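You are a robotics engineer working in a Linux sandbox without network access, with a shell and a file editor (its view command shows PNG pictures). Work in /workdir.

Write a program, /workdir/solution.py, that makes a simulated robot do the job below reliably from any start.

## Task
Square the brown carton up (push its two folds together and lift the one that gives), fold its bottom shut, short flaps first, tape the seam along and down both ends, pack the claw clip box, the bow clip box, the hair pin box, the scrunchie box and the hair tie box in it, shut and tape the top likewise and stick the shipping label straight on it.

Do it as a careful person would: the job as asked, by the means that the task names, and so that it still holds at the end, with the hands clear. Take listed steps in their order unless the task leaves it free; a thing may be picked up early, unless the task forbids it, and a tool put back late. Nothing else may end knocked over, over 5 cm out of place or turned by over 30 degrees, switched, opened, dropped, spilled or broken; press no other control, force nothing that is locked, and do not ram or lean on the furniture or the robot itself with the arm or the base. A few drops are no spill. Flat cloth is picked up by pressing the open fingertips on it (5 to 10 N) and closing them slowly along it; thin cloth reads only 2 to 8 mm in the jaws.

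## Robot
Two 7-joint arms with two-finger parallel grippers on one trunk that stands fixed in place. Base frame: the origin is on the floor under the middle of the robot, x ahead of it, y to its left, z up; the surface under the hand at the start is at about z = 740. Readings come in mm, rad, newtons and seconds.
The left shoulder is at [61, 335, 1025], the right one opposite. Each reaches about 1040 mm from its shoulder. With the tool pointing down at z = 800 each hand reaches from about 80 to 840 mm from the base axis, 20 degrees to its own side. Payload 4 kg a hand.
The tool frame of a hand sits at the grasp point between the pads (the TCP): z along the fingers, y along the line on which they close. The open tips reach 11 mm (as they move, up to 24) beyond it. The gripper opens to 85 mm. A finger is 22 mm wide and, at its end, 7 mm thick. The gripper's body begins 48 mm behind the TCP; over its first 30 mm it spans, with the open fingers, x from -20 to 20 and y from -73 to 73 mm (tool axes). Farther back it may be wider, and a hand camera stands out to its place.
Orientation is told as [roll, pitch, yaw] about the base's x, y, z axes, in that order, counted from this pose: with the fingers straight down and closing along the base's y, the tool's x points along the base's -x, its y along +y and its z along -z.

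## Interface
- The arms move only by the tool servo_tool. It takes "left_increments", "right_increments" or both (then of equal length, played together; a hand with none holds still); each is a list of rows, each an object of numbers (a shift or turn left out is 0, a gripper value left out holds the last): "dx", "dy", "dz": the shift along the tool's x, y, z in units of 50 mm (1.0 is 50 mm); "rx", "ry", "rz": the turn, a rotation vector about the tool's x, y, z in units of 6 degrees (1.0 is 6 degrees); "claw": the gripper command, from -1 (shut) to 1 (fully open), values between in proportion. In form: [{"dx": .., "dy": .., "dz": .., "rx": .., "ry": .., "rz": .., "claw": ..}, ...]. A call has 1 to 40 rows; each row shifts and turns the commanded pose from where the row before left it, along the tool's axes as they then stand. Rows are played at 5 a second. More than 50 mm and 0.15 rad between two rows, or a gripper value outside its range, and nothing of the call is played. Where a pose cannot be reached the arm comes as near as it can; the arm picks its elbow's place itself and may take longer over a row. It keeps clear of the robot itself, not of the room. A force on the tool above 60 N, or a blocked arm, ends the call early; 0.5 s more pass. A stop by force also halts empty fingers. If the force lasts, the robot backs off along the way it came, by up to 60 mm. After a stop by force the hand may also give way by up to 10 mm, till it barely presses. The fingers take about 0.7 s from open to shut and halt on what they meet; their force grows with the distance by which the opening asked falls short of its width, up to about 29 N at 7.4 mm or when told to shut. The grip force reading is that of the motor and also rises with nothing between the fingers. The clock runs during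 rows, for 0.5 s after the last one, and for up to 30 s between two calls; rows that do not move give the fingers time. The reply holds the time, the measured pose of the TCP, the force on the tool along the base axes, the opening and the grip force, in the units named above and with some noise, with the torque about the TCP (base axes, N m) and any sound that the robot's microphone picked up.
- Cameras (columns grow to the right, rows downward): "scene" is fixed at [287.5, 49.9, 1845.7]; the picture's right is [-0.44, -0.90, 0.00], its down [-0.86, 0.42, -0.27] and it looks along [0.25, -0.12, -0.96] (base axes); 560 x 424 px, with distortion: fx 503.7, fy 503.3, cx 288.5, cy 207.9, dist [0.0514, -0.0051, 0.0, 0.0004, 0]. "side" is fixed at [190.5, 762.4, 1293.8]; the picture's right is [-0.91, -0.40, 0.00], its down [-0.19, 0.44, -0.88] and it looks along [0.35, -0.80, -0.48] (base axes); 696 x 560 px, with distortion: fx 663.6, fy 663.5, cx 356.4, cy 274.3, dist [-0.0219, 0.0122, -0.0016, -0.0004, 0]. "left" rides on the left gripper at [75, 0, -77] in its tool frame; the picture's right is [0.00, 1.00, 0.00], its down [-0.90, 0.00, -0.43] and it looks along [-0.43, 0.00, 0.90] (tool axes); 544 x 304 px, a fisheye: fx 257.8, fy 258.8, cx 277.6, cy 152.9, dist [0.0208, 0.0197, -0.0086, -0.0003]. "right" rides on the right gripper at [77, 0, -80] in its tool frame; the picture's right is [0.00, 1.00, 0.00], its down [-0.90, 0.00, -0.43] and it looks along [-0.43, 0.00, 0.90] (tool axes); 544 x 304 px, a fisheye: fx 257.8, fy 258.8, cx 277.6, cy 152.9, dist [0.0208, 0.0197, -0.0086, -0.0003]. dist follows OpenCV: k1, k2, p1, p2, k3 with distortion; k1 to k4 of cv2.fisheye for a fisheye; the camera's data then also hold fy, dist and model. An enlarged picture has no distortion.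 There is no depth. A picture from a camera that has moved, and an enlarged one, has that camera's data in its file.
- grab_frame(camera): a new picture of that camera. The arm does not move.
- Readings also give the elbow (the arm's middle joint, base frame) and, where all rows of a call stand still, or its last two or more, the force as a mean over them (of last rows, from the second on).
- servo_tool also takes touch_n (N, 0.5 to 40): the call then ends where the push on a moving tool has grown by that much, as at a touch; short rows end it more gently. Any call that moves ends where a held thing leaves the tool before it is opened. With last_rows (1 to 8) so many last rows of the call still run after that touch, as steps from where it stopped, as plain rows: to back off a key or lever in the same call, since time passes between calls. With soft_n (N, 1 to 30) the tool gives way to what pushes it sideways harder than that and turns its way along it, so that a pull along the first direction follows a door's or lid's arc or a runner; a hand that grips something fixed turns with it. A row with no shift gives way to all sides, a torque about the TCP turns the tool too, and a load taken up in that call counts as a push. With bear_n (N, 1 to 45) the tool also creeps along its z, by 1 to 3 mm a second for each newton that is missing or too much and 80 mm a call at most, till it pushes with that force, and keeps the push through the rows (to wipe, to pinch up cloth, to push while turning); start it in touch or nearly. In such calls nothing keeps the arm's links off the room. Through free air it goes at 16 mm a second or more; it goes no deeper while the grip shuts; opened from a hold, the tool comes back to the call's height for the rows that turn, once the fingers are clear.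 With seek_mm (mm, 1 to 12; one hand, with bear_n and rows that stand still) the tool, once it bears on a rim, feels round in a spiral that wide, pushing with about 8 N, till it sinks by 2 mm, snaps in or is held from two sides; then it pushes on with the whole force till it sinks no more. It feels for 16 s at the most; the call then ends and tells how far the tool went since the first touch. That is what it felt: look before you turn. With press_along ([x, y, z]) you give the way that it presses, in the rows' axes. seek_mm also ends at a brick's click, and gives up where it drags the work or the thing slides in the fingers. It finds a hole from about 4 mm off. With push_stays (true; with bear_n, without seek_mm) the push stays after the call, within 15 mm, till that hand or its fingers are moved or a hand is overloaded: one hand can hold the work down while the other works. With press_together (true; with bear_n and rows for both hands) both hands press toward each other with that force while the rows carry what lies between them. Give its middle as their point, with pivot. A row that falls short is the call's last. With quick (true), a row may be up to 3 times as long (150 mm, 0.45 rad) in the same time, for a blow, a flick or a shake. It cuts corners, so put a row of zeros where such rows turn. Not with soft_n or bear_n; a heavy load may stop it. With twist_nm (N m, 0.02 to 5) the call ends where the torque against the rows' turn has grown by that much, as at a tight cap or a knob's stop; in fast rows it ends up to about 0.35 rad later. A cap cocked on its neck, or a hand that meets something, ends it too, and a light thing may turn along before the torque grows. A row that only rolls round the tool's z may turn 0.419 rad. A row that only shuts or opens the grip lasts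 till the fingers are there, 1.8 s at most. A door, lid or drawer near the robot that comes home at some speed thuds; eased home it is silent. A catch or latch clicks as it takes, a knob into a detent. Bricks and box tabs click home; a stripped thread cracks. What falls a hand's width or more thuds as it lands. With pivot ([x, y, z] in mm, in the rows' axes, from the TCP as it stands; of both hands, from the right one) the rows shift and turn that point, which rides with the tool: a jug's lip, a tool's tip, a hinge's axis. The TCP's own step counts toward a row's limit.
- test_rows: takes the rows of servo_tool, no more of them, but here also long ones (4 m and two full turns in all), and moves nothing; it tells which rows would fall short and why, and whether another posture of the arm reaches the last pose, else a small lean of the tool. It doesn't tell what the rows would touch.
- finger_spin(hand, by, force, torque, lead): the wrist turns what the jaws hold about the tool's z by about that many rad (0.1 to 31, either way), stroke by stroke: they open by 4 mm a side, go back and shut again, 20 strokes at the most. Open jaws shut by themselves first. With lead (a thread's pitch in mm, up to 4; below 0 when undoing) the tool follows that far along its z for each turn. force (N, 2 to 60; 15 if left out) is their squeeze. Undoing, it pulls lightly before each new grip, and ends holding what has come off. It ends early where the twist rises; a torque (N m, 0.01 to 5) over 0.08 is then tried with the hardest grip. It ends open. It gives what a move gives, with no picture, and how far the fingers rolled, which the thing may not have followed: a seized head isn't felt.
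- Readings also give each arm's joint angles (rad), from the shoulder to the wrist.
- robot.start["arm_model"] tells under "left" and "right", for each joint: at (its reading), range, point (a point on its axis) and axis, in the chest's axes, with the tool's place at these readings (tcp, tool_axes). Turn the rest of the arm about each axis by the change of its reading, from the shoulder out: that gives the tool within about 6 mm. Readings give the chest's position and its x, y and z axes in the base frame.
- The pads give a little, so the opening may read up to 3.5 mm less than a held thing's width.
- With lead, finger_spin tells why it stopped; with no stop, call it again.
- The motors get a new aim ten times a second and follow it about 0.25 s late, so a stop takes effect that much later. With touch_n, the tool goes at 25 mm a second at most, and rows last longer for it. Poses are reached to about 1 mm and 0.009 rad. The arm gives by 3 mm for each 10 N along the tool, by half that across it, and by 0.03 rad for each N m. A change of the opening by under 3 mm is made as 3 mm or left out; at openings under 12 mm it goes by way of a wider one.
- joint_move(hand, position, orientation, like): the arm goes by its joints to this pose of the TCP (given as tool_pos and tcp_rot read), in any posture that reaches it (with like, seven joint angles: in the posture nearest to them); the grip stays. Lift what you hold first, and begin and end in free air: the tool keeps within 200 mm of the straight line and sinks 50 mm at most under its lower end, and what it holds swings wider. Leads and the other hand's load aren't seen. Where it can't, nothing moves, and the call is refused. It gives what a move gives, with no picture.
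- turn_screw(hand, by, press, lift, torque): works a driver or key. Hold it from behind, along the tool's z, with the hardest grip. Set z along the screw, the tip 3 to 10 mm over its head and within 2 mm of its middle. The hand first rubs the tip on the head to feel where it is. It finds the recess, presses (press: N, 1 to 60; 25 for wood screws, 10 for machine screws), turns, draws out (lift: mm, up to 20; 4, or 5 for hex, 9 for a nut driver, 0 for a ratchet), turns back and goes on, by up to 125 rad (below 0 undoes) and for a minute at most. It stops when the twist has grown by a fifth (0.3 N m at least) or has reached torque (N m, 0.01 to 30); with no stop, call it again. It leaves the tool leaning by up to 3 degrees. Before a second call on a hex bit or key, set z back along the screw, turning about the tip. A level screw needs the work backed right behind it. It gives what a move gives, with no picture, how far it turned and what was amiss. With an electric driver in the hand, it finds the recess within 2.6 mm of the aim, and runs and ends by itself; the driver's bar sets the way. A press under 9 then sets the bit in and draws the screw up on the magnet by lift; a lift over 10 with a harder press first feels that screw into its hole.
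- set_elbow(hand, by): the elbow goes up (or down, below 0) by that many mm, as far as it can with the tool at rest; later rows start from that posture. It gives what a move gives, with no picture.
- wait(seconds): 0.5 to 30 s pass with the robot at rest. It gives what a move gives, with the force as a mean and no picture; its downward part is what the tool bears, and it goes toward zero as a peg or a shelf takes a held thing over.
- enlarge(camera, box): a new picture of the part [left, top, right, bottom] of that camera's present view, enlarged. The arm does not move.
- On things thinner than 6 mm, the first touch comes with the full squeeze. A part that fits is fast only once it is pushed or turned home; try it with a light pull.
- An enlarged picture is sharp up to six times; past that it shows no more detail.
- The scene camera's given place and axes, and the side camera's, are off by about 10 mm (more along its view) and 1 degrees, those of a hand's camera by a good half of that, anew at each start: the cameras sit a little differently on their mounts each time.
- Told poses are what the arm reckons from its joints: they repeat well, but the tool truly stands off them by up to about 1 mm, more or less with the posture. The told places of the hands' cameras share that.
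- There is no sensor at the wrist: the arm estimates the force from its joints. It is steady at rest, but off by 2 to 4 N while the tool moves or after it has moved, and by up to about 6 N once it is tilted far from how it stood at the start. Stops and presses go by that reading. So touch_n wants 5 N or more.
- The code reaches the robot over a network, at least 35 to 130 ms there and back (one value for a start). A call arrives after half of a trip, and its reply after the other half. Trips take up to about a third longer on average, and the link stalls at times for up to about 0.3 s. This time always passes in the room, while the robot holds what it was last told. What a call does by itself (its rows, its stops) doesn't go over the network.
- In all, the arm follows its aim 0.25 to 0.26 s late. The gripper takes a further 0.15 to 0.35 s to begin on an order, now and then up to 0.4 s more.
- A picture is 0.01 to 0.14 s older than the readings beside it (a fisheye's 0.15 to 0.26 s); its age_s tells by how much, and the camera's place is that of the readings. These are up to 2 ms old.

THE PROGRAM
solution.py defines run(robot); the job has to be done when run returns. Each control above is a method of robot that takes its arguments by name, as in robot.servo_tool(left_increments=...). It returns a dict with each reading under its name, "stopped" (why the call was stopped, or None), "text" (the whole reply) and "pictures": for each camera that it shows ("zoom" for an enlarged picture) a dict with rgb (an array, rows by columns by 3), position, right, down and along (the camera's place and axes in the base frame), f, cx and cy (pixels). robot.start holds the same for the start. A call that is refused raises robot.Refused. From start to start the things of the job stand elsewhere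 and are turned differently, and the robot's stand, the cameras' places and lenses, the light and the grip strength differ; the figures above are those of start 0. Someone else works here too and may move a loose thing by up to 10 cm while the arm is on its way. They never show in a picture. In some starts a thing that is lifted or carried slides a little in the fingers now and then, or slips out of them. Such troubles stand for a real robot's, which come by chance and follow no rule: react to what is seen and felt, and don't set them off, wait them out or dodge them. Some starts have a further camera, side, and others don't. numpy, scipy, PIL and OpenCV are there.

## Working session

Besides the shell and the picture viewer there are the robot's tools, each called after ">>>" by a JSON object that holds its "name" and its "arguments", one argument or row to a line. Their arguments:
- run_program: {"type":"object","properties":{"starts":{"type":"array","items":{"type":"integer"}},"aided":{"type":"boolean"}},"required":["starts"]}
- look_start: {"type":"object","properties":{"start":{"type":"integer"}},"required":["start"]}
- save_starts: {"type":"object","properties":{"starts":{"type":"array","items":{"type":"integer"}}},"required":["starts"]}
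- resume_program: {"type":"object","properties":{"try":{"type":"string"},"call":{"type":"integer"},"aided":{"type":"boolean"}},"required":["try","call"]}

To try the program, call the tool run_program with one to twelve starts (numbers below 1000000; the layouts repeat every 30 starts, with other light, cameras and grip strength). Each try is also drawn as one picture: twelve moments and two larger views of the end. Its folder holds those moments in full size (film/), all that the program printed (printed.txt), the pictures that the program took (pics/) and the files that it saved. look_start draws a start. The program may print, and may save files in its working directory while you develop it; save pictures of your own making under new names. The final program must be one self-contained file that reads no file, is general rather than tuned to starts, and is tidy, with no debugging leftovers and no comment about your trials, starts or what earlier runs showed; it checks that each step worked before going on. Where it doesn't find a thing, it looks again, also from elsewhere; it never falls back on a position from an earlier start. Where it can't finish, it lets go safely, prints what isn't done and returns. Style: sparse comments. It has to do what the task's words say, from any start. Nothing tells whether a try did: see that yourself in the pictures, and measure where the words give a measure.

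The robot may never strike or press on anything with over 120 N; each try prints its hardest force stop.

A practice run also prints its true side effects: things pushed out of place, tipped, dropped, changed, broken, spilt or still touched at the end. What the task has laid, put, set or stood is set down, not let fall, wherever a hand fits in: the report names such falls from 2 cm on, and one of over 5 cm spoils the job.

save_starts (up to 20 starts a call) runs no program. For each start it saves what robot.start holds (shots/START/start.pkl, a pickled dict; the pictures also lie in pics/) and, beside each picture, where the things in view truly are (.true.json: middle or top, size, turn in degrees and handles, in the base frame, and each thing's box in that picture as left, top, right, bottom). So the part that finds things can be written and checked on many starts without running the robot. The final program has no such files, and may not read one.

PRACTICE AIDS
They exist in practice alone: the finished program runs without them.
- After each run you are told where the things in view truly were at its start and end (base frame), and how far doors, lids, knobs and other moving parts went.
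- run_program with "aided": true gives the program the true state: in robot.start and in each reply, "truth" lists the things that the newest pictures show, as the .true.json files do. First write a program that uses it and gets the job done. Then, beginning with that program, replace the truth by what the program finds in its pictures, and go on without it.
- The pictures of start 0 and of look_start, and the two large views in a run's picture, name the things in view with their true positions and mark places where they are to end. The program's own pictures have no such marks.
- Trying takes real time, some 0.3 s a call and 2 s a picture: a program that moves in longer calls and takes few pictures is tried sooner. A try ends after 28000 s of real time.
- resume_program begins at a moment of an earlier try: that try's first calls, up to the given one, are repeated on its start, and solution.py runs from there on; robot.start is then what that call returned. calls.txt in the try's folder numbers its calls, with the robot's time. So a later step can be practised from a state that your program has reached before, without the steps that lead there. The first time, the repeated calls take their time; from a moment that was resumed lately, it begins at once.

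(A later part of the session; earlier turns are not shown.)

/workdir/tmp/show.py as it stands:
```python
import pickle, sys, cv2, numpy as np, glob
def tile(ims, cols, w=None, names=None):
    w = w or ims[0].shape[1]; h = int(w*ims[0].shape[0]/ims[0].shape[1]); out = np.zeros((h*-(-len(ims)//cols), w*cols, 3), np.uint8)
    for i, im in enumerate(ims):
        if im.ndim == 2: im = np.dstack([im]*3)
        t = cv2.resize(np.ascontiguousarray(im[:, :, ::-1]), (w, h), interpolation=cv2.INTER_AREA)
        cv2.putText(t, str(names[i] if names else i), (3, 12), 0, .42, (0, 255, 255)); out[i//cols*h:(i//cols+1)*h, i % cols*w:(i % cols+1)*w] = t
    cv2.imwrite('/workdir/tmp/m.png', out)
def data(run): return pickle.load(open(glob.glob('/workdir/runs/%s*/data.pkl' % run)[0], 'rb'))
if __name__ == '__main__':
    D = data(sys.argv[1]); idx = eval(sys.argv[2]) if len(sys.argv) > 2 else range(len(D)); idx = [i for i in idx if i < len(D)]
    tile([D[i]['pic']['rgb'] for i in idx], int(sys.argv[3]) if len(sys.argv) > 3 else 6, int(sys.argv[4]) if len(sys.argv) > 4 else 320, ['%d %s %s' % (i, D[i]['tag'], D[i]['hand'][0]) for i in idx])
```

>>> {"name": "run_program", "arguments": {
  "starts": [660,663,667,668,671,672,674,677,679,684,686,688],
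  "aided": false
}}

```text
start 660: the program ran to its end; ended at 1690 s after 831 calls; force stops 0; side effects: none; picture: runs/121_start660/film.png
truly, at the start (base frame, mm): brown carton middle [535.0, -15.0, 742.0], turned -103.0 degrees; claw clip box middle [573.0, -518.0, 761.0], turned 158.0 degrees; brown carton inside top [496.0, -6.0, 818.0], turned -103.0 degrees; bow clip box middle [484.0, -477.0, 757.0], turned 153.0 degrees; hair pin box middle [604.0, -458.0, 754.0], turned 154.0 degrees; scrunchie box middle [521.0, -379.0, 761.0], turned 160.0 degrees; hair tie box middle [628.0, -398.0, 758.0], turned 157.0 degrees; shipping label middle [596.0, 381.0, 815.0], turned -107.0 degrees; white order tray middle [556.0, -438.0, 747.0], turned 156.0 degrees; brown carton left bottom flap middle [464.0, 32.0, 748.0], turned to 0.0 degrees (shut 90.0, open 0.0); brown carton front bottom flap middle [453.0, 4.0, 742.0], turned to 0.0 degrees (shut 90.0, open 0.0); brown carton left wall middle [542.0, 14.0, 748.0], turned to 2.0 degrees (shut 90.0, open 0.0); brown carton back bottom flap middle [419.0, -142.0, 751.0], turned to 0.0 degrees (shut 90.0, open 0.0); brown carton right wall middle [494.0, -191.0, 744.0], turned to 2.0 degrees (shut 90.0, open 0.0); brown carton right bottom flap middle [416.0, -172.0, 744.0], turned to -0.0 degrees (shut 90.0, open 0.0); brown carton right top flap middle [572.0, -209.0, 744.0], turned to -0.0 degrees (shut 90.0, open 0.0)
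truly, at the end (base frame, mm): brown carton middle [556.0, -130.0, 788.0], turned -132.0 degrees; claw clip box middle [516.0, -98.0, 761.0], turned -42.0 degrees; brown carton inside top [499.0, -78.0, 748.0], turned -132.0 degrees; bow clip box middle [519.0, -99.0, 790.0], turned -43.0 degrees; hair pin box middle [467.0, -54.0, 757.0], turned 48.0 degrees; scrunchie box middle [465.0, -50.0, 784.0], turned 138.0 degrees; hair tie box middle [500.0, -82.0, 817.0], turned -42.0 degrees; shipping label middle [469.0, -60.0, 835.0], turned -41.0 degrees; white order tray middle [558.0, -435.0, 747.0], turned 156.0 degrees; brown carton right top flap middle [451.0, -129.0, 828.0], turned to 92.3 degrees (shut 90.0, open 0.0); label feeder middle [629.0, 371.0, 793.0], turned -107.0 degrees; brown carton right wall middle [426.0, -158.0, 787.0], turned to 88.8 degrees (shut 90.0, open 0.0); blue tape gun middle [594.0, 210.0, 769.0], turned -3.0 degrees; brown carton front top flap middle [528.0, -104.0, 833.0], turned to 90.2 degrees (shut 90.0, open 0.0); brown carton back top flap middle [468.0, -54.0, 833.0], turned to 90.2 degrees (shut 90.0, open 0.0)
truly, parts that move: brown carton left bottom flap turns from 90 (shut) to 0 (open) degrees: 0 at the start, 0 to 158.9 on the way, 89.7 at the end; brown carton front bottom flap turns from 90 (shut) to 0 (open) degrees: 0 at the start, 0 to 90.3 on the way, 90 at the end; brown carton left wall turns from 90 (shut) to 0 (open) degrees: 2 at the start, 2 to 90.1 on the way, 88.8 at the end; brown carton back bottom flap turns from 90 (shut) to 0 (open) degrees: 0 at the start, 0 to 90.3 on the way, 89.9 at the end; brown carton right wall turns from 90 (shut) to 0 (open) degrees: 2 at the start, 2 to 132 on the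 way, 88.8 at the end; brown carton right bottom flap turns from 90 (shut) to 0 (open) degrees: -0 at the start, -0 to 142.7 on the way, 89.7 at the end; brown carton right top flap turns from 90 (shut) to 0 (open) degrees: -0 at the start, -0 to 152.3 on the way, 92.3 at the end; brown carton back wall turns from 90 (shut) to 0 (open) degrees: 178 at the start, 48 to 178 on the way, 91.2 at the end

start 663: the program ran to its end; ended at 1638 s after 832 calls; force stops 0; side effects: none; picture: runs/121_start663/film.png
truly, at the start (base frame, mm): brown carton middle [474.0, -54.0, 742.0], turned -96.0 degrees; claw clip box middle [339.0, -457.0, 761.0], turned 77.0 degrees; brown carton inside top [435.0, -50.0, 818.0], turned -96.0 degrees; bow clip box middle [367.0, -363.0, 757.0], turned 72.0 degrees; hair pin box middle [404.0, -479.0, 754.0], turned 73.0 degrees; scrunchie box middle [469.0, -384.0, 761.0], turned 79.0 degrees; hair tie box middle [466.0, -494.0, 758.0], turned 76.0 degrees; shipping label middle [509.0, 334.0, 815.0], turned -81.0 degrees; white order tray middle [416.0, -428.0, 747.0], turned 75.0 degrees; brown carton right top flap middle [536.0, -241.0, 744.0], turned to -0.0 degrees (shut 90.0, open 0.0); brown carton right wall middle [457.0, -233.0, 744.0], turned to 2.0 degrees (shut 90.0, open 0.0); brown carton back top flap middle [543.0, -211.0, 751.0], turned to 0.0 degrees (shut 90.0, open 0.0); brown carton back wall middle [460.0, -203.0, 751.0], turned to 178.0 degrees (shut 90.0, open 0.0); brown carton left top flap middle [557.0, -32.0, 748.0], turned to 0.0 degrees (shut 90.0, open 0.0); brown carton right bottom flap middle [377.0, -225.0, 744.0], turned to -0.0 degrees (shut 90.0, open 0.0);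 brown carton left wall middle [477.0, -24.0, 748.0], turned to 2.0 degrees (shut 90.0, open 0.0)
truly, at the end (base frame, mm): brown carton middle [540.0, -135.0, 788.0], turned -111.0 degrees; claw clip box middle [494.0, -123.0, 761.0], turned 160.0 degrees; brown carton inside top [468.0, -108.0, 748.0], turned -111.0 degrees; bow clip box middle [495.0, -122.0, 790.0], turned 159.0 degrees; hair pin box middle [430.0, -98.0, 757.0], turned -111.0 degrees; scrunchie box middle [425.0, -97.0, 784.0], turned -21.0 degrees; hair tie box middle [469.0, -114.0, 817.0], turned 160.0 degrees; shipping label middle [430.0, -104.0, 835.0], turned -20.0 degrees; label feeder middle [543.0, 339.0, 793.0], turned -81.0 degrees; brown carton right top flap middle [441.0, -175.0, 827.0], turned to 92.9 degrees (shut 90.0, open 0.0); white order tray middle [416.0, -428.0, 747.0], turned 75.0 degrees; brown carton right wall middle [429.0, -211.0, 787.0], turned to 87.5 degrees (shut 90.0, open 0.0); blue tape gun middle [480.0, 184.0, 769.0], turned 2.0 degrees; brown carton front top flap middle [504.0, -122.0, 833.0], turned to 90.2 degrees (shut 90.0, open 0.0); brown carton back top flap middle [430.0, -101.0, 833.0], turned to 90.2 degrees (shut 90.0, open 0.0); brown carton right bottom flap middle [441.0, -175.0, 746.0], turned to 89.7 degrees (shut 90.0, open 0.0)
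truly, parts that move: brown carton right top flap turns from 90 (shut) to 0 (open) degrees: -0 at the start, -0 to 153.2 on the way, 92.9 at the end; brown carton right wall turns from 90 (shut) to 0 (open) degrees: 2 at the start, 2 to 131.9 on the way, 87.5 at the end; brown carton back top flap turns from 90 (shut) to 0 (open) degrees: 0 at the start, -48.9 to 90.3 on the way, 90.2 at the end; brown carton back wall turns from 90 (shut) to 0 (open) degrees: 178 at the start, 48.1 to 178 on the way, 92.5 at the end; brown carton left top flap turns from 90 (shut) to 0 (open) degrees: 0 at the start, 0 to 150.3 on the way, 91 at the end; brown carton right bottom flap turns from 90 (shut) to 0 (open) degrees: -0 at the start, -0 to 155 on the way, 89.7 at the end; brown carton left wall turns from 90 (shut) to 0 (open) degrees: 2 at the start, 2 to 90.5 on the way, 87.5 at the end; brown carton front top flap turns from 90 (shut) to 0 (open) degrees: 0 at the start, -60.9 to 90.3 on the way, 90.2 at the end

start 667: the program ran to its end; ended at 1585 s after 822 calls; force stops 0; side effects: none; picture: runs/121_start667/film.png
truly, at the start (base frame, mm): brown carton middle [469.0, 49.0, 742.0], turned -96.0 degrees; claw clip box middle [562.0, -418.0, 761.0], turned -171.0 degrees; brown carton inside top [430.0, 54.0, 818.0], turned -96.0 degrees; bow clip box middle [464.0, -428.0, 757.0], turned -176.0 degrees; hair pin box middle [557.0, -350.0, 754.0], turned -175.0 degrees; scrunchie box middle [445.0, -326.0, 761.0], turned -169.0 degrees; hair tie box middle [547.0, -287.0, 758.0], turned -172.0 degrees; shipping label middle [531.0, 478.0, 815.0], turned -97.0 degrees; white order tray middle [506.0, -359.0, 747.0], turned -173.0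 degrees; brown carton left wall middle [472.0, 79.0, 748.0], turned to 2.0 degrees (shut 90.0, open 0.0); brown carton left bottom flap middle [393.0, 88.0, 748.0], turned to 0.0 degrees (shut 90.0, open 0.0); brown carton front bottom flap middle [386.0, 59.0, 742.0], turned to 0.0 degrees (shut 90.0, open 0.0); brown carton left top flap middle [552.0, 70.0, 748.0], turned to 0.0 degrees (shut 90.0, open 0.0); brown carton front top flap middle [552.0, 40.0, 742.0], turned to 0.0 degrees (shut 90.0, open 0.0); brown carton back wall middle [452.0, -100.0, 751.0], turned to 178.0 degrees (shut 90.0, open 0.0); brown carton back top flap middle [535.0, -109.0, 751.0], turned to 0.0 degrees (shut 90.0, open 0.0)
truly, at the end (base frame, mm): brown carton middle [551.0, -65.0, 788.0], turned -136.0 degrees; claw clip box middle [517.0, -34.0, 761.0], turned -46.0 degrees; brown carton inside top [498.0, -10.0, 748.0], turned -136.0 degrees; bow clip box middle [516.0, -32.0, 790.0], turned -46.0 degrees; hair pin box middle [467.0, 16.0, 757.0], turned -136.0 degrees; scrunchie box middle [464.0, 18.0, 784.0], turned -136.0 degrees; hair tie box middle [499.0, -17.0, 817.0], turned -45.0 degrees; shipping label middle [464.0, 11.0, 835.0], turned -44.0 degrees; blue tape gun middle [521.0, 297.0, 769.0], turned -4.0 degrees; white order tray middle [507.0, -357.0, 747.0], turned -173.0 degrees; label feeder middle [565.0, 474.0, 793.0], turned -97.0 degrees; brown carton right top flap middle [445.0, -59.0, 828.0], turned to 92.1 degrees (shut 90.0, open 0.0); brown carton right wall middle [419.0, -86.0, 787.0], turned to 87.5 degrees (shut 90.0, open 0.0); brown carton front top flap middle [525.0, -38.0, 833.0], turned to 90.1 degrees (shut 90.0, open 0.0); brown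 carton back top flap middle [467.0, 13.0, 833.0], turned to 90.1 degrees (shut 90.0, open 0.0); brown carton left top flap middle [546.0, 35.0, 828.0], turned to 91.2 degrees (shut 90.0, open 0.0)
truly, parts that move: brown carton left wall turns from 90 (shut) to 0 (open) degrees: 2 at the start, 2 to 90.8 on the way, 87.5 at the end; brown carton left bottom flap turns from 90 (shut) to 0 (open) degrees: 0 at the start, 0 to 145.8 on the way, 89.7 at the end; brown carton front bottom flap turns from 90 (shut) to 0 (open) degrees: 0 at the start, 0 to 90.3 on the way, 90 at the end; brown carton left top flap turns from 90 (shut) to 0 (open) degrees: 0 at the start, 0 to 150.6 on the way, 91.2 at the end; brown carton front top flap turns from 90 (shut) to 0 (open) degrees: 0 at the start, -52.3 to 90.2 on the way, 90.1 at the end; brown carton back wall turns from 90 (shut) to 0 (open) degrees: 178 at the start, 47.7 to 178 on the way, 92.5 at the end; brown carton back top flap turns from 90 (shut) to 0 (open) degrees: 0 at the start, -59.8 to 90.1 on the way, 90.1 at the end; brown carton back bottom flap turns from 90 (shut) to 0 (open) degrees: 0 at the start, 0 to 90.3 on the way, 90 at the end
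pack: the hair pin box is not between the fingers

start 668: the program ran to its end; ended at 1634 s after 810 calls; force stops 0; side effects: none; picture: runs/121_start668/film.png
truly, at the start (base frame, mm): brown carton middle [546.0, 103.0, 742.0], turned -104.0 degrees; claw clip box middle [478.0, -246.0, 761.0], turned -33.0 degrees; brown carton inside top [508.0, 113.0, 818.0], turned -104.0 degrees; bow clip box middle [557.0, -304.0, 757.0], turned -38.0 degrees; hair pin box middle [436.0, -300.0, 754.0], turned -37.0 degrees; scrunchie box middle [503.0, -392.0, 761.0], turned -31.0 degrees; hair tie box middle [401.0, -353.0, 758.0], turned -34.0 degrees; shipping label middle [541.0, 439.0, 815.0], turned -91.0 degrees; white order tray middle [479.0, -328.0, 747.0], turned -35.0 degrees; brown carton left bottom flap middle [476.0, 152.0, 748.0], turned to 0.0 degrees (shut 90.0, open 0.0); brown carton front bottom flap middle [465.0, 123.0, 742.0], turned to 0.0 degrees (shut 90.0, open 0.0); brown carton right top flap middle [580.0, -91.0, 744.0], turned to -0.0 degrees (shut 90.0, open 0.0); brown carton left wall middle [554.0, 132.0, 748.0], turned to 2.0 degrees (shut 90.0, open 0.0); blue tape gun middle [474.0, 300.0, 769.0], turned -1.0 degrees; brown carton right wall middle [502.0, -72.0, 744.0], turned to 2.0 degrees (shut 90.0, open 0.0); brown carton back bottom flap middle [428.0, -22.0, 751.0], turned to 0.0 degrees (shut 90.0, open 0.0)
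truly, at the end (base frame, mm): brown carton middle [537.0, -53.0, 787.0], turned -141.0 degrees; claw clip box middle [502.0, -16.0, 761.0], turned 129.0 degrees; brown carton inside top [489.0, 7.0, 748.0], turned -141.0 degrees; bow clip box middle [505.0, -19.0, 790.0], turned 129.0 degrees; hair pin box middle [462.0, 36.0, 757.0], turned -141.0 degrees; scrunchie box middle [459.0, 40.0, 784.0], turned -51.0 degrees; hair tie box middle [491.0, 0.0, 817.0], turned 128.0 degrees; shipping label middle [461.0, 30.0, 835.0], turned -51.0 degrees; blue tape gun middle [473.0, 298.0, 769.0], turned -1.0 degrees; white order tray middle [480.0, -330.0, 747.0], turned -35.0 degrees; label feeder middle [575.0, 438.0, 793.0], turned -91.0 degrees; brown carton back top flap middle [461.0, 34.0, 833.0], turned to 90.0 degrees (shut 90.0, open 0.0); brown carton left top flap middle [542.0, 47.0, 828.0], turned to 92.3 degrees (shut 90.0, open 0.0); brown carton back wall middle [437.0, 63.0, 787.0], turned to 92.4 degrees (shut 90.0, open 0.0); brown carton left wall middle [571.0, 72.0, 787.0], turned to 87.6 degrees (shut 90.0, open 0.0); brown carton right top flap middle [432.0, -37.0, 828.0], turned to 92.0 degrees (shut 90.0, open 0.0)
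truly, parts that move: brown carton left bottom flap turns from 90 (shut) to 0 (open) degrees: 0 at the start, 0 to 148.3 on the way, 89.7 at the end; brown carton front bottom flap turns from 90 (shut) to 0 (open) degrees: 0 at the start, 0 to 90.3 on the way, 90 at the end; brown carton right top flap turns from 90 (shut) to 0 (open) degrees: -0 at the start, -0 to 151.9 on the way, 92 at the end; brown carton left wall turns from 90 (shut) to 0 (open) degrees: 2 at the start, 2 to 90.2 on the way, 87.6 at the end; brown carton right wall turns from 90 (shut) to 0 (open) degrees: 2 at the start, 2 to 132.2 on the way, 87.6 at the end; brown carton back bottom flap turns from 90 (shut) to 0 (open) degrees: 0 at the start, 0 to 90.3 on the way, 90 at the end; brown carton back wall turns from 90 (shut) to 0 (open) degrees: 178 at the start, 47.8 to 178 on the way, 92.4 at the end; brown carton left top flap turns from 90 (shut) to 0 (open) degrees: 0 at the start, 0 to 152.4 on the way, 92.3 at the end

start 671: the program ran to its end; ended at 1639 s after 849 calls; force stops 0; side effects: none; picture: runs/121_start671/film.png
truly, at the start (base frame, mm): brown carton middle [595.0, 143.0, 742.0], turned -88.0 degrees; claw clip box middle [673.0, -412.0, 761.0], turned 175.0 degrees; brown carton inside top [555.0, 141.0, 818.0], turned -88.0 degrees; bow clip box middle [576.0, -398.0, 757.0], turned 170.0 degrees; hair pin box middle [686.0, -345.0, 754.0], turned 171.0 degrees; scrunchie box middle [583.0, -294.0, 761.0], turned 177.0 degrees; hair tie box middle [691.0, -281.0, 758.0], turned 174.0 degrees; shipping label middle [651.0, 509.0, 815.0], turned -104.0 degrees; brown carton left bottom flap middle [514.0, 170.0, 748.0], turned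 to 0.0 degrees (shut 90.0, open 0.0); brown carton front bottom flap middle [511.0, 140.0, 742.0], turned to 0.0 degrees (shut 90.0, open 0.0); brown carton left wall middle [594.0, 173.0, 748.0], turned to 2.0 degrees (shut 90.0, open 0.0); white order tray middle [634.0, -341.0, 747.0], turned 173.0 degrees; blue tape gun middle [616.0, 334.0, 769.0], turned -1.0 degrees; brown carton left top flap middle [674.0, 175.0, 748.0], turned to 0.0 degrees (shut 90.0, open 0.0); brown carton right bottom flap middle [520.0, -40.0, 744.0], turned to -0.0 degrees (shut 90.0, open 0.0); brown carton front top flap middle [679.0, 145.0, 742.0], turned to 0.0 degrees (shut 90.0, open 0.0)
truly, at the end (base frame, mm): brown carton middle [573.0, -38.0, 788.0], turned -136.0 degrees; claw clip box middle [538.0, -7.0, 761.0], turned -46.0 degrees; brown carton inside top [520.0, 17.0, 748.0], turned -136.0 degrees; bow clip box middle [539.0, -7.0, 790.0], turned -47.0 degrees; hair pin box middle [490.0, 42.0, 757.0], turned 44.0 degrees; scrunchie box middle [486.0, 47.0, 784.0], turned -136.0 degrees; hair tie box middle [520.0, 10.0, 817.0], turned -45.0 degrees; shipping label middle [489.0, 38.0, 835.0], turned -45.0 degrees; blue tape gun middle [611.0, 333.0, 769.0], turned -1.0 degrees; brown carton back top flap middle [489.0, 41.0, 833.0], turned to 90.1 degrees (shut 90.0, open 0.0); brown carton right top flap middle [467.0, -31.0, 827.0], turned to 93.0 degrees (shut 90.0, open 0.0); brown carton left top flap middle [569.0, 62.0, 828.0], turned to 91.7 degrees (shut 90.0, open 0.0); brown carton back wall middle [463.0, 69.0, 787.0], turned to 92.5 degrees (shut 90.0, open 0.0); brown carton right wall middle [441.0, -59.0, 787.0], turned to 87.5 degrees (shut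 90.0, open 0.0); white order tray middle [634.0, -340.0, 747.0], turned 173.0 degrees; brown carton left wall middle [595.0, 89.0, 787.0], turned to 87.5 degrees (shut 90.0, open 0.0)
truly, parts that move: brown carton left bottom flap turns from 90 (shut) to 0 (open) degrees: 0 at the start, 0 to 147.5 on the way, 89.7 at the end; brown carton front bottom flap turns from 90 (shut) to 0 (open) degrees: 0 at the start, 0 to 90.1 on the way, 90 at the end; brown carton left wall turns from 90 (shut) to 0 (open) degrees: 2 at the start, 2 to 90.4 on the way, 87.5 at the end; brown carton left top flap turns from 90 (shut) to 0 (open) degrees: 0 at the start, 0 to 151.4 on the way, 91.7 at the end; brown carton right bottom flap turns from 90 (shut) to 0 (open) degrees: -0 at the start, -0 to 157.6 on the way, 89.7 at the end; brown carton front top flap turns from 90 (shut) to 0 (open) degrees: 0 at the start, -58.4 to 90.2 on the way, 90.1 at the end; brown carton back bottom flap turns from 90 (shut) to 0 (open) degrees: 0 at the start, 0 to 90.3 on the way, 89.9 at the end; brown carton back wall turns from 90 (shut) to 0 (open) degrees: 178 at the start, 47.9 to 178 on the way, 92.5 at the end

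start 672: the program ran to its end; ended at 1576 s after 810 calls; force stops 0; side effects: none; picture: runs/121_start672/film.png
truly, at the start (base frame, mm): brown carton middle [541.0, -48.0, 742.0], turned -82.0 degrees; claw clip box middle [607.0, -432.0, 761.0], turned -95.0 degrees; brown carton inside top [502.0, -54.0, 818.0], turned -82.0 degrees; bow clip box middle [593.0, -529.0, 757.0], turned -100.0 degrees; hair pin box middle [540.0, -420.0, 754.0], turned -99.0 degrees; scrunchie box middle [489.0, -523.0, 761.0], turned -93.0 degrees; hair tie box middle [477.0, -414.0, 758.0], turned -96.0 degrees; shipping label middle [614.0, 347.0, 815.0], turned -97.0 degrees; white order tray middle [536.0, -472.0, 747.0], turned -97.0 degrees; brown carton left wall middle [537.0, -18.0, 748.0], turned to 2.0 degrees (shut 90.0, open 0.0); brown carton left top flap middle [616.0, -7.0, 748.0], turned to 0.0 degrees (shut 90.0, open 0.0); blue tape gun middle [534.0, 199.0, 769.0], turned 0.0 degrees; brown carton left bottom flap middle [457.0, -29.0, 748.0], turned to 0.0 degrees (shut 90.0, open 0.0); brown carton front top flap middle [624.0, -36.0, 742.0], turned to 0.0 degrees (shut 90.0, open 0.0); brown carton front bottom flap middle [458.0, -60.0, 742.0], turned to 0.0 degrees (shut 90.0, open 0.0); brown carton back wall middle [562.0, -196.0, 751.0], turned to 178.0 degrees (shut 90.0, open 0.0)
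truly, at the end (base frame, mm): brown carton middle [549.0, -161.0, 788.0], turned -121.0 degrees; claw clip box middle [504.0, -137.0, 761.0], turned -31.0 degrees; brown carton inside top [483.0, -121.0, 748.0], turned -121.0 degrees; bow clip box middle [506.0, -139.0, 790.0], turned -31.0 degrees; hair pin box middle [447.0, -103.0, 757.0], turned -121.0 degrees; scrunchie box middle [444.0, -101.0, 784.0], turned -31.0 degrees; hair tie box middle [487.0, -127.0, 817.0], turned -31.0 degrees; shipping label middle [447.0, -109.0, 835.0], turned -30.0 degrees; brown carton right top flap middle [445.0, -181.0, 828.0], turned to 92.4 degrees (shut 90.0, open 0.0); brown carton right wall middle [426.0, -214.0, 787.0], turned to 88.4 degrees (shut 90.0, open 0.0); blue tape gun middle [532.0, 197.0, 769.0], turned 0.0 degrees; white order tray middle [534.0, -471.0, 747.0], turned -98.0 degrees; brown carton front top flap middle [516.0, -141.0, 833.0], turned to 90.2 degrees (shut 90.0, open 0.0); brown carton back top flap middle [448.0, -105.0, 833.0], turned to 90.2 degrees (shut 90.0, open 0.0); label feeder middle [648.0, 343.0, 793.0], turned -97.0 degrees; brown carton right bottom flap middle [445.0, -181.0, 746.0], turned to 89.7 degrees (shut 90.0, open 0.0)
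truly, parts that move: brown carton left wall turns from 90 (shut) to 0 (open) degrees: 2 at the start, 2 to 90.9 on the way, 88.4 at the end; brown carton left top flap turns from 90 (shut) to 0 (open) degrees: 0 at the start, 0 to 152.4 on the way, 92.4 at the end; brown carton left bottom flap turns from 90 (shut) to 0 (open) degrees: 0 at the start, 0 to 158.2 on the way, 89.7 at the end; brown carton front top flap turns from 90 (shut) to 0 (open) degrees: 0 at the start, -60.7 to 90.2 on the way, 90.2 at the end; brown carton front bottom flap turns from 90 (shut) to 0 (open) degrees: 0 at the start, 0 to 90.4 on the way, 90 at the end; brown carton back wall turns from 90 (shut) to 0 (open) degrees: 178 at the start, 47.7 to 178 on the way, 91.6 at the end; brown carton right bottom flap turns from 90 (shut) to 0 (open) degrees: -0 at the start, -0 to 143.3 on the way, 89.7 at the end; brown carton back bottom flap turns from 90 (shut) to 0 (open) degrees: 0 at the start, 0 to 90.3 on the way, 89.9 at the end

start 674: the program ran to its end; ended at 1681 s after 831 calls; force stops 0; side effects: none; picture: runs/121_start674/film.png
truly, at the start (base frame, mm): brown carton middle [505.0, 66.0, 742.0], turned -123.0 degrees; claw clip box middle [682.0, -422.0, 761.0], turned -130.0 degrees; brown carton inside top [472.0, 88.0, 818.0], turned -123.0 degrees; bow clip box middle [615.0, -493.0, 757.0], turned -135.0 degrees; hair pin box middle [634.0, -373.0, 754.0], turned -134.0 degrees; scrunchie box middle [534.0, -428.0, 761.0], turned -128.0 degrees; hair tie box middle [586.0, -332.0, 758.0], turned -131.0 degrees; shipping label middle [534.0, 466.0, 815.0], turned -80.0 degrees; white order tray middle [601.0, -413.0, 747.0],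 turned -132.0 degrees; brown carton left bottom flap middle [455.0, 135.0, 748.0], turned to 0.0 degrees (shut 90.0, open 0.0); brown carton front bottom flap middle [435.0, 112.0, 742.0], turned to 0.0 degrees (shut 90.0, open 0.0); brown carton left wall middle [522.0, 91.0, 748.0], turned to 2.0 degrees (shut 90.0, open 0.0); brown carton right top flap middle [474.0, -129.0, 744.0], turned to -0.0 degrees (shut 90.0, open 0.0); brown carton back bottom flap middle [353.0, -14.0, 751.0], turned to 0.0 degrees (shut 90.0, open 0.0); blue tape gun middle [532.0, 293.0, 769.0], turned -3.0 degrees; brown carton left top flap middle [589.0, 48.0, 748.0], turned to 0.0 degrees (shut 90.0, open 0.0)
truly, at the end (base frame, mm): brown carton middle [558.0, -87.0, 788.0], turned -137.0 degrees; claw clip box middle [525.0, -53.0, 761.0], turned -47.0 degrees; brown carton inside top [506.0, -31.0, 748.0], turned -137.0 degrees; bow clip box middle [524.0, -54.0, 790.0], turned -47.0 degrees; hair pin box middle [477.0, -3.0, 757.0], turned -137.0 degrees; scrunchie box middle [474.0, -1.0, 784.0], turned -137.0 degrees; hair tie box middle [506.0, -35.0, 817.0], turned -47.0 degrees; shipping label middle [477.0, -10.0, 835.0], turned -47.0 degrees; blue tape gun middle [527.0, 292.0, 769.0], turned -2.0 degrees; label feeder middle [568.0, 472.0, 793.0], turned -80.0 degrees; white order tray middle [601.0, -413.0, 747.0], turned -132.0 degrees; brown carton right top flap middle [453.0, -79.0, 827.0], turned to 92.7 degrees (shut 90.0, open 0.0); brown carton right wall middle [426.0, -106.0, 787.0], turned to 88.1 degrees (shut 90.0, open 0.0); brown carton front top flap middle [532.0, -59.0, 833.0], turned to 90.2 degrees (shut 90.0, open 0.0); brown carton back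 top flap middle [476.0, -6.0, 833.0], turned to 90.2 degrees (shut 90.0, open 0.0); brown carton left top flap middle [555.0, 13.0, 829.0], turned to 90.8 degrees (shut 90.0, open 0.0)
truly, parts that move: brown carton left bottom flap turns from 90 (shut) to 0 (open) degrees: 0 at the start, 0 to 158.3 on the way, 89.7 at the end; brown carton front bottom flap turns from 90 (shut) to 0 (open) degrees: 0 at the start, 0 to 90.4 on the way, 89.9 at the end; brown carton left wall turns from 90 (shut) to 0 (open) degrees: 2 at the start, 2 to 91.4 on the way, 88.1 at the end; brown carton right top flap turns from 90 (shut) to 0 (open) degrees: -0 at the start, -0 to 152.9 on the way, 92.7 at the end; brown carton back bottom flap turns from 90 (shut) to 0 (open) degrees: 0 at the start, 0 to 90.3 on the way, 89.9 at the end; brown carton left top flap turns from 90 (shut) to 0 (open) degrees: 0 at the start, 0 to 150 on the way, 90.8 at the end; brown carton back wall turns from 90 (shut) to 0 (open) degrees: 178 at the start, 47.8 to 178 on the way, 91.9 at the end; brown carton front top flap turns from 90 (shut) to 0 (open) degrees: 0 at the start, -52.3 to 90.3 on the way, 90.2 at the end

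start 677: the program ran to its end; ended at 1649 s after 796 calls; force stops 0; side effects: none; picture: runs/121_start677/film.png
truly, at the start (base frame, mm): brown carton middle [470.0, 13.0, 742.0], turned -84.0 degrees; claw clip box middle [603.0, -483.0, 761.0], turned 164.0 degrees; brown carton inside top [430.0, 9.0, 818.0], turned -84.0 degrees; bow clip box middle [511.0, -451.0, 757.0], turned 159.0 degrees; hair pin box middle [628.0, -420.0, 754.0], turned 160.0 degrees; scrunchie box middle [537.0, -350.0, 761.0], turned 166.0 degrees; hair tie box middle [646.0, -358.0, 758.0], turned 163.0 degrees; shipping label middle [484.0, 403.0, 815.0], turned -94.0 degrees; white order tray middle [578.0, -406.0, 747.0], turned 162.0 degrees; brown carton left top flap middle [546.0, 50.0, 748.0], turned to 0.0 degrees (shut 90.0, open 0.0); brown carton front top flap middle [553.0, 21.0, 742.0], turned to 0.0 degrees (shut 90.0, open 0.0); brown carton left wall middle [467.0, 43.0, 748.0], turned to 2.0 degrees (shut 90.0, open 0.0); carton leaflet middle [773.0, 50.0, 873.0], turned -90.0 degrees; brown carton right wall middle [487.0, -167.0, 744.0], turned to 2.0 degrees (shut 90.0, open 0.0); brown carton right top flap middle [567.0, -159.0, 744.0], turned to -0.0 degrees (shut 90.0, open 0.0); brown carton right bottom flap middle [408.0, -174.0, 744.0], turned to -0.0 degrees (shut 90.0, open 0.0)
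truly, at the end (base frame, mm): brown carton middle [560.0, -114.0, 787.0], turned -134.0 degrees; claw clip box middle [525.0, -85.0, 761.0], turned -44.0 degrees; brown carton inside top [505.0, -61.0, 748.0], turned -134.0 degrees; bow clip box middle [528.0, -87.0, 790.0], turned -44.0 degrees; hair pin box middle [478.0, -37.0, 757.0], turned 46.0 degrees; scrunchie box middle [471.0, -33.0, 784.0], turned 136.0 degrees; hair tie box middle [511.0, -72.0, 817.0], turned -43.0 degrees; shipping label middle [476.0, -42.0, 835.0], turned -43.0 degrees; label feeder middle [517.0, 401.0, 793.0], turned -94.0 degrees; blue tape gun middle [493.0, 235.0, 769.0], turned 5.0 degrees; white order tray middle [580.0, -403.0, 747.0], turned 162.0 degrees; brown carton right top flap middle [454.0, -112.0, 827.0], turned to 92.7 degrees (shut 90.0, open 0.0); brown carton right wall middle [429.0, -140.0, 787.0], turned to 87.5 degrees (shut 90.0, open 0.0); brown carton front top flap middle [533.0, -87.0, 833.0], turned to 90.0 degrees (shut 90.0, open 0.0)
truly, parts that move: brown carton left top flap turns from 90 (shut) to 0 (open) degrees: 0 at the start, 0 to 151.4 on the way, 91.7 at the end; brown carton front top flap turns from 90 (shut) to 0 (open) degrees: 0 at the start, -52 to 90.1 on the way, 90 at the end; brown carton left wall turns from 90 (shut) to 0 (open) degrees: 2 at the start, 2 to 91 on the way, 87.5 at the end; brown carton right wall turns from 90 (shut) to 0 (open) degrees: 2 at the start, 2 to 132 on the way, 87.5 at the end; brown carton right top flap turns from 90 (shut) to 0 (open) degrees: -0 at the start, -0 to 152.9 on the way, 92.7 at the end; brown carton right bottom flap turns from 90 (shut) to 0 (open) degrees: -0 at the start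, -0 to 154.5 on the way, 89.7 at the end; brown carton left bottom flap turns from 90 (shut) to 0 (open) degrees: 0 at the start, 0 to 147.7 on the way, 89.7 at the end; brown carton back top flap turns from 90 (shut) to 0 (open) degrees: 0 at the start, -61.6 to 89.9 on the way, 89.8 at the end

start 679: the program ran to its end; ended at 1652 s after 843 calls; force stops 0; side effects: none; picture: runs/121_start679/film.png
truly, at the start (base frame, mm): brown carton middle [600.0, -1.0, 742.0], turned -74.0 degrees; claw clip box middle [652.0, -525.0, 761.0], turned -171.0 degrees; brown carton inside top [562.0, -12.0, 818.0], turned -74.0 degrees; bow clip box middle [555.0, -535.0, 757.0], turned -176.0 degrees; hair pin box middle [647.0, -457.0, 754.0], turned -175.0 degrees; scrunchie box middle [535.0, -433.0, 761.0], turned -169.0 degrees; hair tie box middle [637.0, -394.0, 758.0], turned -172.0 degrees; shipping label middle [606.0, 362.0, 815.0], turned -84.0 degrees; brown carton left bottom flap middle [515.0, 6.0, 748.0], turned to 0.0 degrees (shut 90.0, open 0.0); white order tray middle [596.0, -465.0, 747.0], turned -173.0 degrees; brown carton left wall middle [592.0, 28.0, 748.0], turned to 2.0 degrees (shut 90.0, open 0.0); brown carton front bottom flap middle [520.0, -24.0, 742.0], turned to 0.0 degrees (shut 90.0, open 0.0); brown carton left top flap middle [669.0, 50.0, 748.0], turned to 0.0 degrees (shut 90.0, open 0.0); brown carton front top flap middle [681.0, 22.0, 742.0], turned to 0.0 degrees (shut 90.0, open 0.0); brown carton right bottom flap middle [573.0, -196.0, 744.0], turned to -0.0 degrees (shut 90.0, open 0.0); blue tape gun middle [577.0, 221.0, 769.0], turned 1.0 degrees
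truly, at the end (base frame, mm): brown carton middle [549.0, -134.0, 788.0], turned -128.0 degrees; claw clip box middle [509.0, -107.0, 761.0], turned -38.0 degrees; brown carton inside top [489.0, -87.0, 748.0], turned -128.0 degrees; bow clip box middle [509.0, -107.0, 790.0], turned -38.0 degrees; hair pin box middle [456.0, -65.0, 757.0], turned 53.0 degrees; scrunchie box middle [451.0, -61.0, 784.0], turned -128.0 degrees; hair tie box middle [491.0, -91.0, 817.0], turned -37.0 degrees; shipping label middle [456.0, -71.0, 835.0], turned -37.0 degrees; brown carton right top flap middle [445.0, -142.0, 828.0], turned to 91.6 degrees (shut 90.0, open 0.0); blue tape gun middle [571.0, 221.0, 769.0], turned 2.0 degrees; brown carton right wall middle [422.0, -172.0, 787.0], turned to 88.6 degrees (shut 90.0, open 0.0); label feeder middle [640.0, 366.0, 793.0], turned -84.0 degrees; white order tray middle [596.0, -466.0, 747.0], turned -173.0 degrees; brown carton front top flap middle [519.0, -110.0, 833.0], turned to 90.2 degrees (shut 90.0, open 0.0); brown carton back top flap middle [456.0, -65.0, 833.0], turned to 90.3 degrees (shut 90.0, open 0.0); brown carton right bottom flap middle [445.0, -142.0, 746.0], turned to 89.7 degrees (shut 90.0, open 0.0)
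truly, parts that move: brown carton left bottom flap turns from 90 (shut) to 0 (open) degrees: 0 at the start, 0 to 158.4 on the way, 89.7 at the end; brown carton left wall turns from 90 (shut) to 0 (open) degrees: 2 at the start, 2 to 90.6 on the way, 88.6 at the end; brown carton front bottom flap turns from 90 (shut) to 0 (open) degrees: 0 at the start, 0 to 90.3 on the way, 89.9 at the end; brown carton left top flap turns from 90 (shut) to 0 (open) degrees: 0 at the start, 0 to 152.2 on the way, 92.2 at the end; brown carton front top flap turns from 90 (shut) to 0 (open) degrees: 0 at the start, -62.7 to 90.4 on the way, 90.2 at the end; brown carton right bottom flap turns from 90 (shut) to 0 (open) degrees: -0 at the start, -0 to 142.7 on the way, 89.7 at the end; brown carton back bottom flap turns from 90 (shut) to 0 (open) degrees: 0 at the start, 0 to 90.3 on the way, 89.9 at the end; brown carton back wall turns from 90 (shut) to 0 (open) degrees: 178 at the start, 48.3 to 178 on the way, 91.4 at the end

start 684: the program ran to its end; ended at 1755 s after 864 calls; force stops 0; side effects: none; picture: runs/121_start684/film.png
truly, at the start (base frame, mm): brown carton middle [476.0, 91.0, 742.0], turned -109.0 degrees; claw clip box middle [589.0, -376.0, 761.0], turned -166.0 degrees; brown carton inside top [438.0, 104.0, 818.0], turned -109.0 degrees; bow clip box middle [493.0, -395.0, 757.0], turned -171.0 degrees; hair pin box middle [579.0, -309.0, 754.0], turned -170.0 degrees; scrunchie box middle [465.0, -295.0, 761.0], turned -164.0 degrees; hair tie box middle [563.0, -247.0, 758.0], turned -167.0 degrees; shipping label middle [541.0, 519.0, 815.0], turned -108.0 degrees; brown carton left wall middle [486.0, 120.0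, 748.0], turned to 2.0 degrees (shut 90.0, open 0.0); brown carton left bottom flap middle [410.0, 146.0, 748.0], turned to 0.0 degrees (shut 90.0, open 0.0); brown carton front bottom flap middle [397.0, 119.0, 742.0], turned to 0.0 degrees (shut 90.0, open 0.0); brown carton left top flap middle [561.0, 93.0, 748.0], turned to 0.0 degrees (shut 90.0, open 0.0); white order tray middle [528.0, -322.0, 747.0], turned -168.0 degrees; brown carton back top flap middle [505.0, -78.0, 751.0], turned to 0.0 degrees (shut 90.0, open 0.0); brown carton front top flap middle [555.0, 63.0, 742.0], turned to 0.0 degrees (shut 90.0, open 0.0); brown carton back wall middle [426.0, -50.0, 751.0], turned to 178.0 degrees (shut 90.0, open 0.0)
truly, at the end (base frame, mm): brown carton middle [551.0, -40.0, 788.0], turned -136.0 degrees; claw clip box middle [511.0, -8.0, 761.0], turned -46.0 degrees; brown carton inside top [498.0, 16.0, 748.0], turned -136.0 degrees; bow clip box middle [517.0, -8.0, 790.0], turned -46.0 degrees; hair pin box middle [467.0, 41.0, 757.0], turned 44.0 degrees; scrunchie box middle [462.0, 44.0, 784.0], turned -136.0 degrees; hair tie box middle [499.0, 8.0, 817.0], turned -46.0 degrees; shipping label middle [467.0, 35.0, 835.0], turned -45.0 degrees; blue tape gun middle [531.0, 334.0, 769.0], turned -1.0 degrees; white order tray middle [528.0, -322.0, 747.0], turned -168.0 degrees; brown carton back top flap middle [467.0, 39.0, 833.0], turned to 90.2 degrees (shut 90.0, open 0.0); label feeder middle [573.0, 509.0, 793.0], turned -108.0 degrees; brown carton left top flap middle [546.0, 60.0, 828.0], turned to 91.9 degrees (shut 90.0, open 0.0); brown carton right top flap middle [445.0, -33.0, 828.0], turned to 92.1 degrees (shut 90.0, open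 0.0); brown carton back wall middle [440.0, 67.0, 787.0], turned to 92.5 degrees (shut 90.0, open 0.0); brown carton right wall middle [419.0, -60.0, 787.0], turned to 87.5 degrees (shut 90.0, open 0.0)
truly, parts that move: brown carton left wall turns from 90 (shut) to 0 (open) degrees: 2 at the start, 2 to 90.9 on the way, 87.5 at the end; brown carton left bottom flap turns from 90 (shut) to 0 (open) degrees: 0 at the start, 0 to 144.5 on the way, 89.7 at the end; brown carton front bottom flap turns from 90 (shut) to 0 (open) degrees: 0 at the start, 0 to 90.3 on the way, 90 at the end; brown carton left top flap turns from 90 (shut) to 0 (open) degrees: 0 at the start, 0 to 151.7 on the way, 91.9 at the end; brown carton back top flap turns from 90 (shut) to 0 (open) degrees: 0 at the start, -62 to 90.3 on the way, 90.2 at the end; brown carton front top flap turns from 90 (shut) to 0 (open) degrees: 0 at the start, -51.1 to 90.3 on the way, 90.2 at the end; brown carton back wall turns from 90 (shut) to 0 (open) degrees: 178 at the start, 48.5 to 178 on the way, 92.5 at the end; brown carton back bottom flap turns from 90 (shut) to 0 (open) degrees: 0 at the start, 0 to 90.3 on the way, 89.9 at the end
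pack: the scrunchie box is not where it was

start 686: the program ran to its end; ended at 1693 s after 842 calls; force stops 0; side effects: none; picture: runs/121_start686/film.png
truly, at the start (base frame, mm): brown carton middle [562.0, -38.0, 742.0], turned -87.0 degrees; claw clip box middle [416.0, -522.0, 761.0], turned 56.0 degrees; brown carton inside top [522.0, -40.0, 818.0], turned -87.0 degrees; bow clip box middle [474.0, -444.0, 757.0], turned 51.0 degrees; hair pin box middle [469.0, -565.0, 754.0], turned 52.0 degrees; scrunchie box middle [562.0, -500.0, 761.0], turned 58.0 degrees; hair tie box middle [522.0, -601.0, 758.0], turned 55.0 degrees; shipping label middle [607.0, 346.0, 815.0], turned -74.0 degrees; brown carton left bottom flap middle [480.0, -13.0, 748.0], turned to 0.0 degrees (shut 90.0, open 0.0); brown carton front bottom flap middle [478.0, -43.0, 742.0], turned to 0.0 degrees (shut 90.0, open 0.0); brown carton left wall middle [560.0, -8.0, 748.0], turned to 2.0 degrees (shut 90.0, open 0.0); brown carton back bottom flap middle [487.0, -193.0, 751.0], turned to 0.0 degrees (shut 90.0, open 0.0); white order tray middle [497.0, -522.0, 747.0], turned 54.0 degrees; brown carton right bottom flap middle [493.0, -223.0, 744.0], turned to -0.0 degrees (shut 90.0, open 0.0); brown carton back wall middle [571.0, -188.0, 751.0], turned to 178.0 degrees (shut 90.0, open 0.0); brown carton left top flap middle [640.0, -3.0, 748.0], turned to 0.0 degrees (shut 90.0, open 0.0)
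truly, at the end (base frame, mm): brown carton middle [565.0, -157.0, 788.0], turned -125.0 degrees; claw clip box middle [522.0, -133.0, 761.0], turned 145.0 degrees; brown carton inside top [502.0, -114.0, 748.0], turned -125.0 degrees; bow clip box middle [522.0, -134.0, 790.0], turned 146.0 degrees; hair pin box middle [468.0, -95.0, 757.0], turned -125.0 degrees; scrunchie box middle [464.0, -92.0, 784.0], turned -34.0 degrees; hair tie box middle [505.0, -121.0, 817.0], turned 146.0 degrees; shipping label middle [467.0, -98.0, 835.0], turned -34.0 degrees; brown carton right top flap middle [460.0, -172.0, 827.0], turned to 93.9 degrees (shut 90.0, open 0.0); brown carton right wall middle [439.0, -204.0, 787.0], turned to 88.0 degrees (shut 90.0, open 0.0); blue tape gun middle [521.0, 205.0, 769.0], turned 2.0 degrees; white order tray middle [497.0, -522.0, 747.0], turned 54.0 degrees; brown carton front top flap middle [533.0, -136.0, 833.0], turned to 90.0 degrees (shut 90.0, open 0.0); label feeder middle [639.0, 355.0, 793.0], turned -74.0 degrees; brown carton back top flap middle [467.0, -96.0, 833.0], turned to 90.1 degrees (shut 90.0, open 0.0); brown carton right bottom flap middle [460.0, -172.0, 746.0], turned to 89.7 degrees (shut 90.0, open 0.0)
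truly, parts that move: brown carton left bottom flap turns from 90 (shut) to 0 (open) degrees: 0 at the start, 0 to 144.7 on the way, 89.7 at the end; brown carton front bottom flap turns from 90 (shut) to 0 (open) degrees: 0 at the start, 0 to 90.3 on the way, 90 at the end; brown carton left wall turns from 90 (shut) to 0 (open) degrees: 2 at the start, 2 to 90.3 on the way, 88 at the end; brown carton back bottom flap turns from 90 (shut) to 0 (open) degrees: 0 at the start, 0 to 90.3 on the way, 90 at the end; brown carton right bottom flap turns from 90 (shut) to 0 (open) degrees: -0 at the start, -0 to 158.3 on the way, 89.7 at the end; brown carton back wall turns from 90 (shut) to 0 (open) degrees: 178 at the start, 47.2 to 178 on the way, 92 at the end; brown carton left top flap turns from 90 (shut) to 0 (open) degrees: 0 at the start, 0 to 151.7 on the way, 91.9 at the end; brown carton back top flap turns from 90 (shut) to 0 (open) degrees: 0 at the start, -54.5 to 90.2 on the way, 90.1 at the end

start 688: the program ran to its end; ended at 1725 s after 848 calls; force stops 0; side effects: none; picture: runs/121_start688/film.png
truly, at the start (base frame, mm): brown carton middle [463.0, 78.0, 742.0], turned -111.0 degrees; claw clip box middle [361.0, -255.0, 761.0], turned 10.0 degrees; brown carton inside top [426.0, 92.0, 818.0], turned -111.0 degrees; bow clip box middle [458.0, -243.0, 757.0], turned 5.0 degrees; hair pin box middle [366.0, -323.0, 754.0], turned 6.0 degrees; scrunchie box middle [478.0, -346.0, 761.0], turned 12.0 degrees; hair tie box middle [377.0, -386.0, 758.0], turned 9.0 degrees; shipping label middle [487.0, 503.0, 815.0], turned -102.0 degrees; white order tray middle [417.0, -314.0, 747.0], turned 8.0 degrees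; brown carton left wall middle [473.0, 106.0, 748.0], turned to 2.0 degrees (shut 90.0, open 0.0); brown carton left bottom flap middle [399.0, 134.0, 748.0], turned to 0.0 degrees (shut 90.0, open 0.0); brown carton right top flap middle [474.0, -119.0, 744.0], turned to -0.0 degrees (shut 90.0, open 0.0); brown carton front bottom flap middle [384.0, 108.0, 742.0], turned to 0.0 degrees (shut 90.0, open 0.0); brown carton back top flap middle [488.0, -92.0, 751.0], turned to 0.0 degrees (shut 90.0, open 0.0); brown carton left top flap middle [548.0, 78.0, 748.0], turned to 0.0 degrees (shut 90.0, open 0.0); brown carton front top flap middle [541.0, 48.0, 742.0], turned to 0.0 degrees (shut 90.0, open 0.0)
truly, at the end (base frame, mm): brown carton middle [551.0, -50.0, 787.0], turned -133.0 degrees; claw clip box middle [516.0, -19.0, 761.0], turned 137.0 degrees; brown carton inside top [494.0, 2.0, 748.0], turned -133.0 degrees; bow clip box middle [515.0, -20.0, 790.0], turned 138.0 degrees; hair pin box middle [465.0, 27.0, 757.0], turned 47.0 degrees; scrunchie box middle [460.0, 30.0, 784.0], turned 48.0 degrees; hair tie box middle [496.0, -3.0, 817.0], turned 137.0 degrees; shipping label middle [462.0, 21.0, 835.0], turned -41.0 degrees; blue tape gun middle [460.0, 334.0, 769.0], turned 1.0 degrees; white order tray middle [417.0, -314.0, 747.0], turned 8.0 degrees; label feeder middle [520.0, 496.0, 793.0], turned -102.0 degrees; brown carton right top flap middle [445.0, -49.0, 827.0], turned to 93.0 degrees (shut 90.0, open 0.0); brown carton right wall middle [420.0, -78.0, 787.0], turned to 88.2 degrees (shut 90.0, open 0.0); brown carton left top flap middle [540.0, 50.0, 828.0], turned to 91.7 degrees (shut 90.0, open 0.0); brown carton back top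 flap middle [463.0, 25.0, 833.0], turned to 90.0 degrees (shut 90.0, open 0.0); brown carton front top flap middle [523.0, -24.0, 833.0], turned to 90.0 degrees (shut 90.0, open 0.0)
truly, parts that move: brown carton left wall turns from 90 (shut) to 0 (open) degrees: 2 at the start, 2 to 90.6 on the way, 88.2 at the end; brown carton left bottom flap turns from 90 (shut) to 0 (open) degrees: 0 at the start, 0 to 159.5 on the way, 89.7 at the end; brown carton right top flap turns from 90 (shut) to 0 (open) degrees: -0 at the start, -0 to 153.3 on the way, 93 at the end; brown carton front bottom flap turns from 90 (shut) to 0 (open) degrees: 0 at the start, 0 to 90.6 on the way, 90 at the end; brown carton back top flap turns from 90 (shut) to 0 (open) degrees: 0 at the start, -59.1 to 90.1 on the way, 90 at the end; brown carton left top flap turns from 90 (shut) to 0 (open) degrees: 0 at the start, 0 to 151.3 on the way, 91.7 at the end; brown carton front top flap turns from 90 (shut) to 0 (open) degrees: 0 at the start, -52.1 to 90.2 on the way, 90 at the end; brown carton back wall turns from 90 (shut) to 0 (open) degrees: 178 at the start, 47.7 to 178 on the way, 91.8 at the end
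pack: the scrunchie box is not where it was
pack: the scrunchie box is not between the fingers
```

```bash
cd /workdir && cmp solution.py /tmp/final_h.py && echo same && cat tmp/v.py && python3 tmp/v.py 121 && ls -la tmp/m.png && wc solution.py && grep -nE "open\(|pickle|truth|imwrite|\.save\(|np\.load" solution.py | head
```

```text
same
import sys, glob, json, cv2, numpy as np; sys.path.insert(0,'tmp')
from show import tile
ims=[]; names=[]
def crop(f,w=230,h=180):
    im=cv2.imread(f[:-4]+'png')[:,:,::-1]; j=json.load(open(f)); x,y=int(j['cx']),int(j['cy'])
    im=im[y-h//2:y+h//2,x-w//2:x+w//2].astype(float); return np.uint8(np.clip(im*200/np.percentile(im,97),0,255))
for d in sorted(x for a in sys.argv[1:] for x in glob.glob('runs/%s*'%a)):
    F=sorted((f for f in glob.glob(d+'/pics/*.json') if 'true' not in f and ('left' in f or 'right' in f)), key=lambda f:int(f.split('/')[-1].split('_')[0])); J=[json.load(open(f)) for f in F]
    ends=[i for i,j in enumerate(J[:-1]) if all(abs(J[k]['along'][2]+.769)<.015 for k in (i,i+1)) and 'left' in F[i] and 'right' in F[i+1]]
    for z,tag in ((1058,'bottom'),(984,'top')):
        e=[i for i in ends if abs(J[i]['position'][2]-z)<10]
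        for k,n in ((-1,'%s %s x%d'%(d[-3:],tag,len(e))),(0,''),(1,'')):
            ims.append(crop(F[e[-1]+k]) if e else np.zeros((180,230,3),np.uint8)); names.append(n)
    ims.append(crop(F[-1])); names.append('end')
tile(ims,7,170,names)
-rw-r--r-- 1 agent agent 2810362 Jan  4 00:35 tmp/m.png
 2023  9932 92105 solution.py
```

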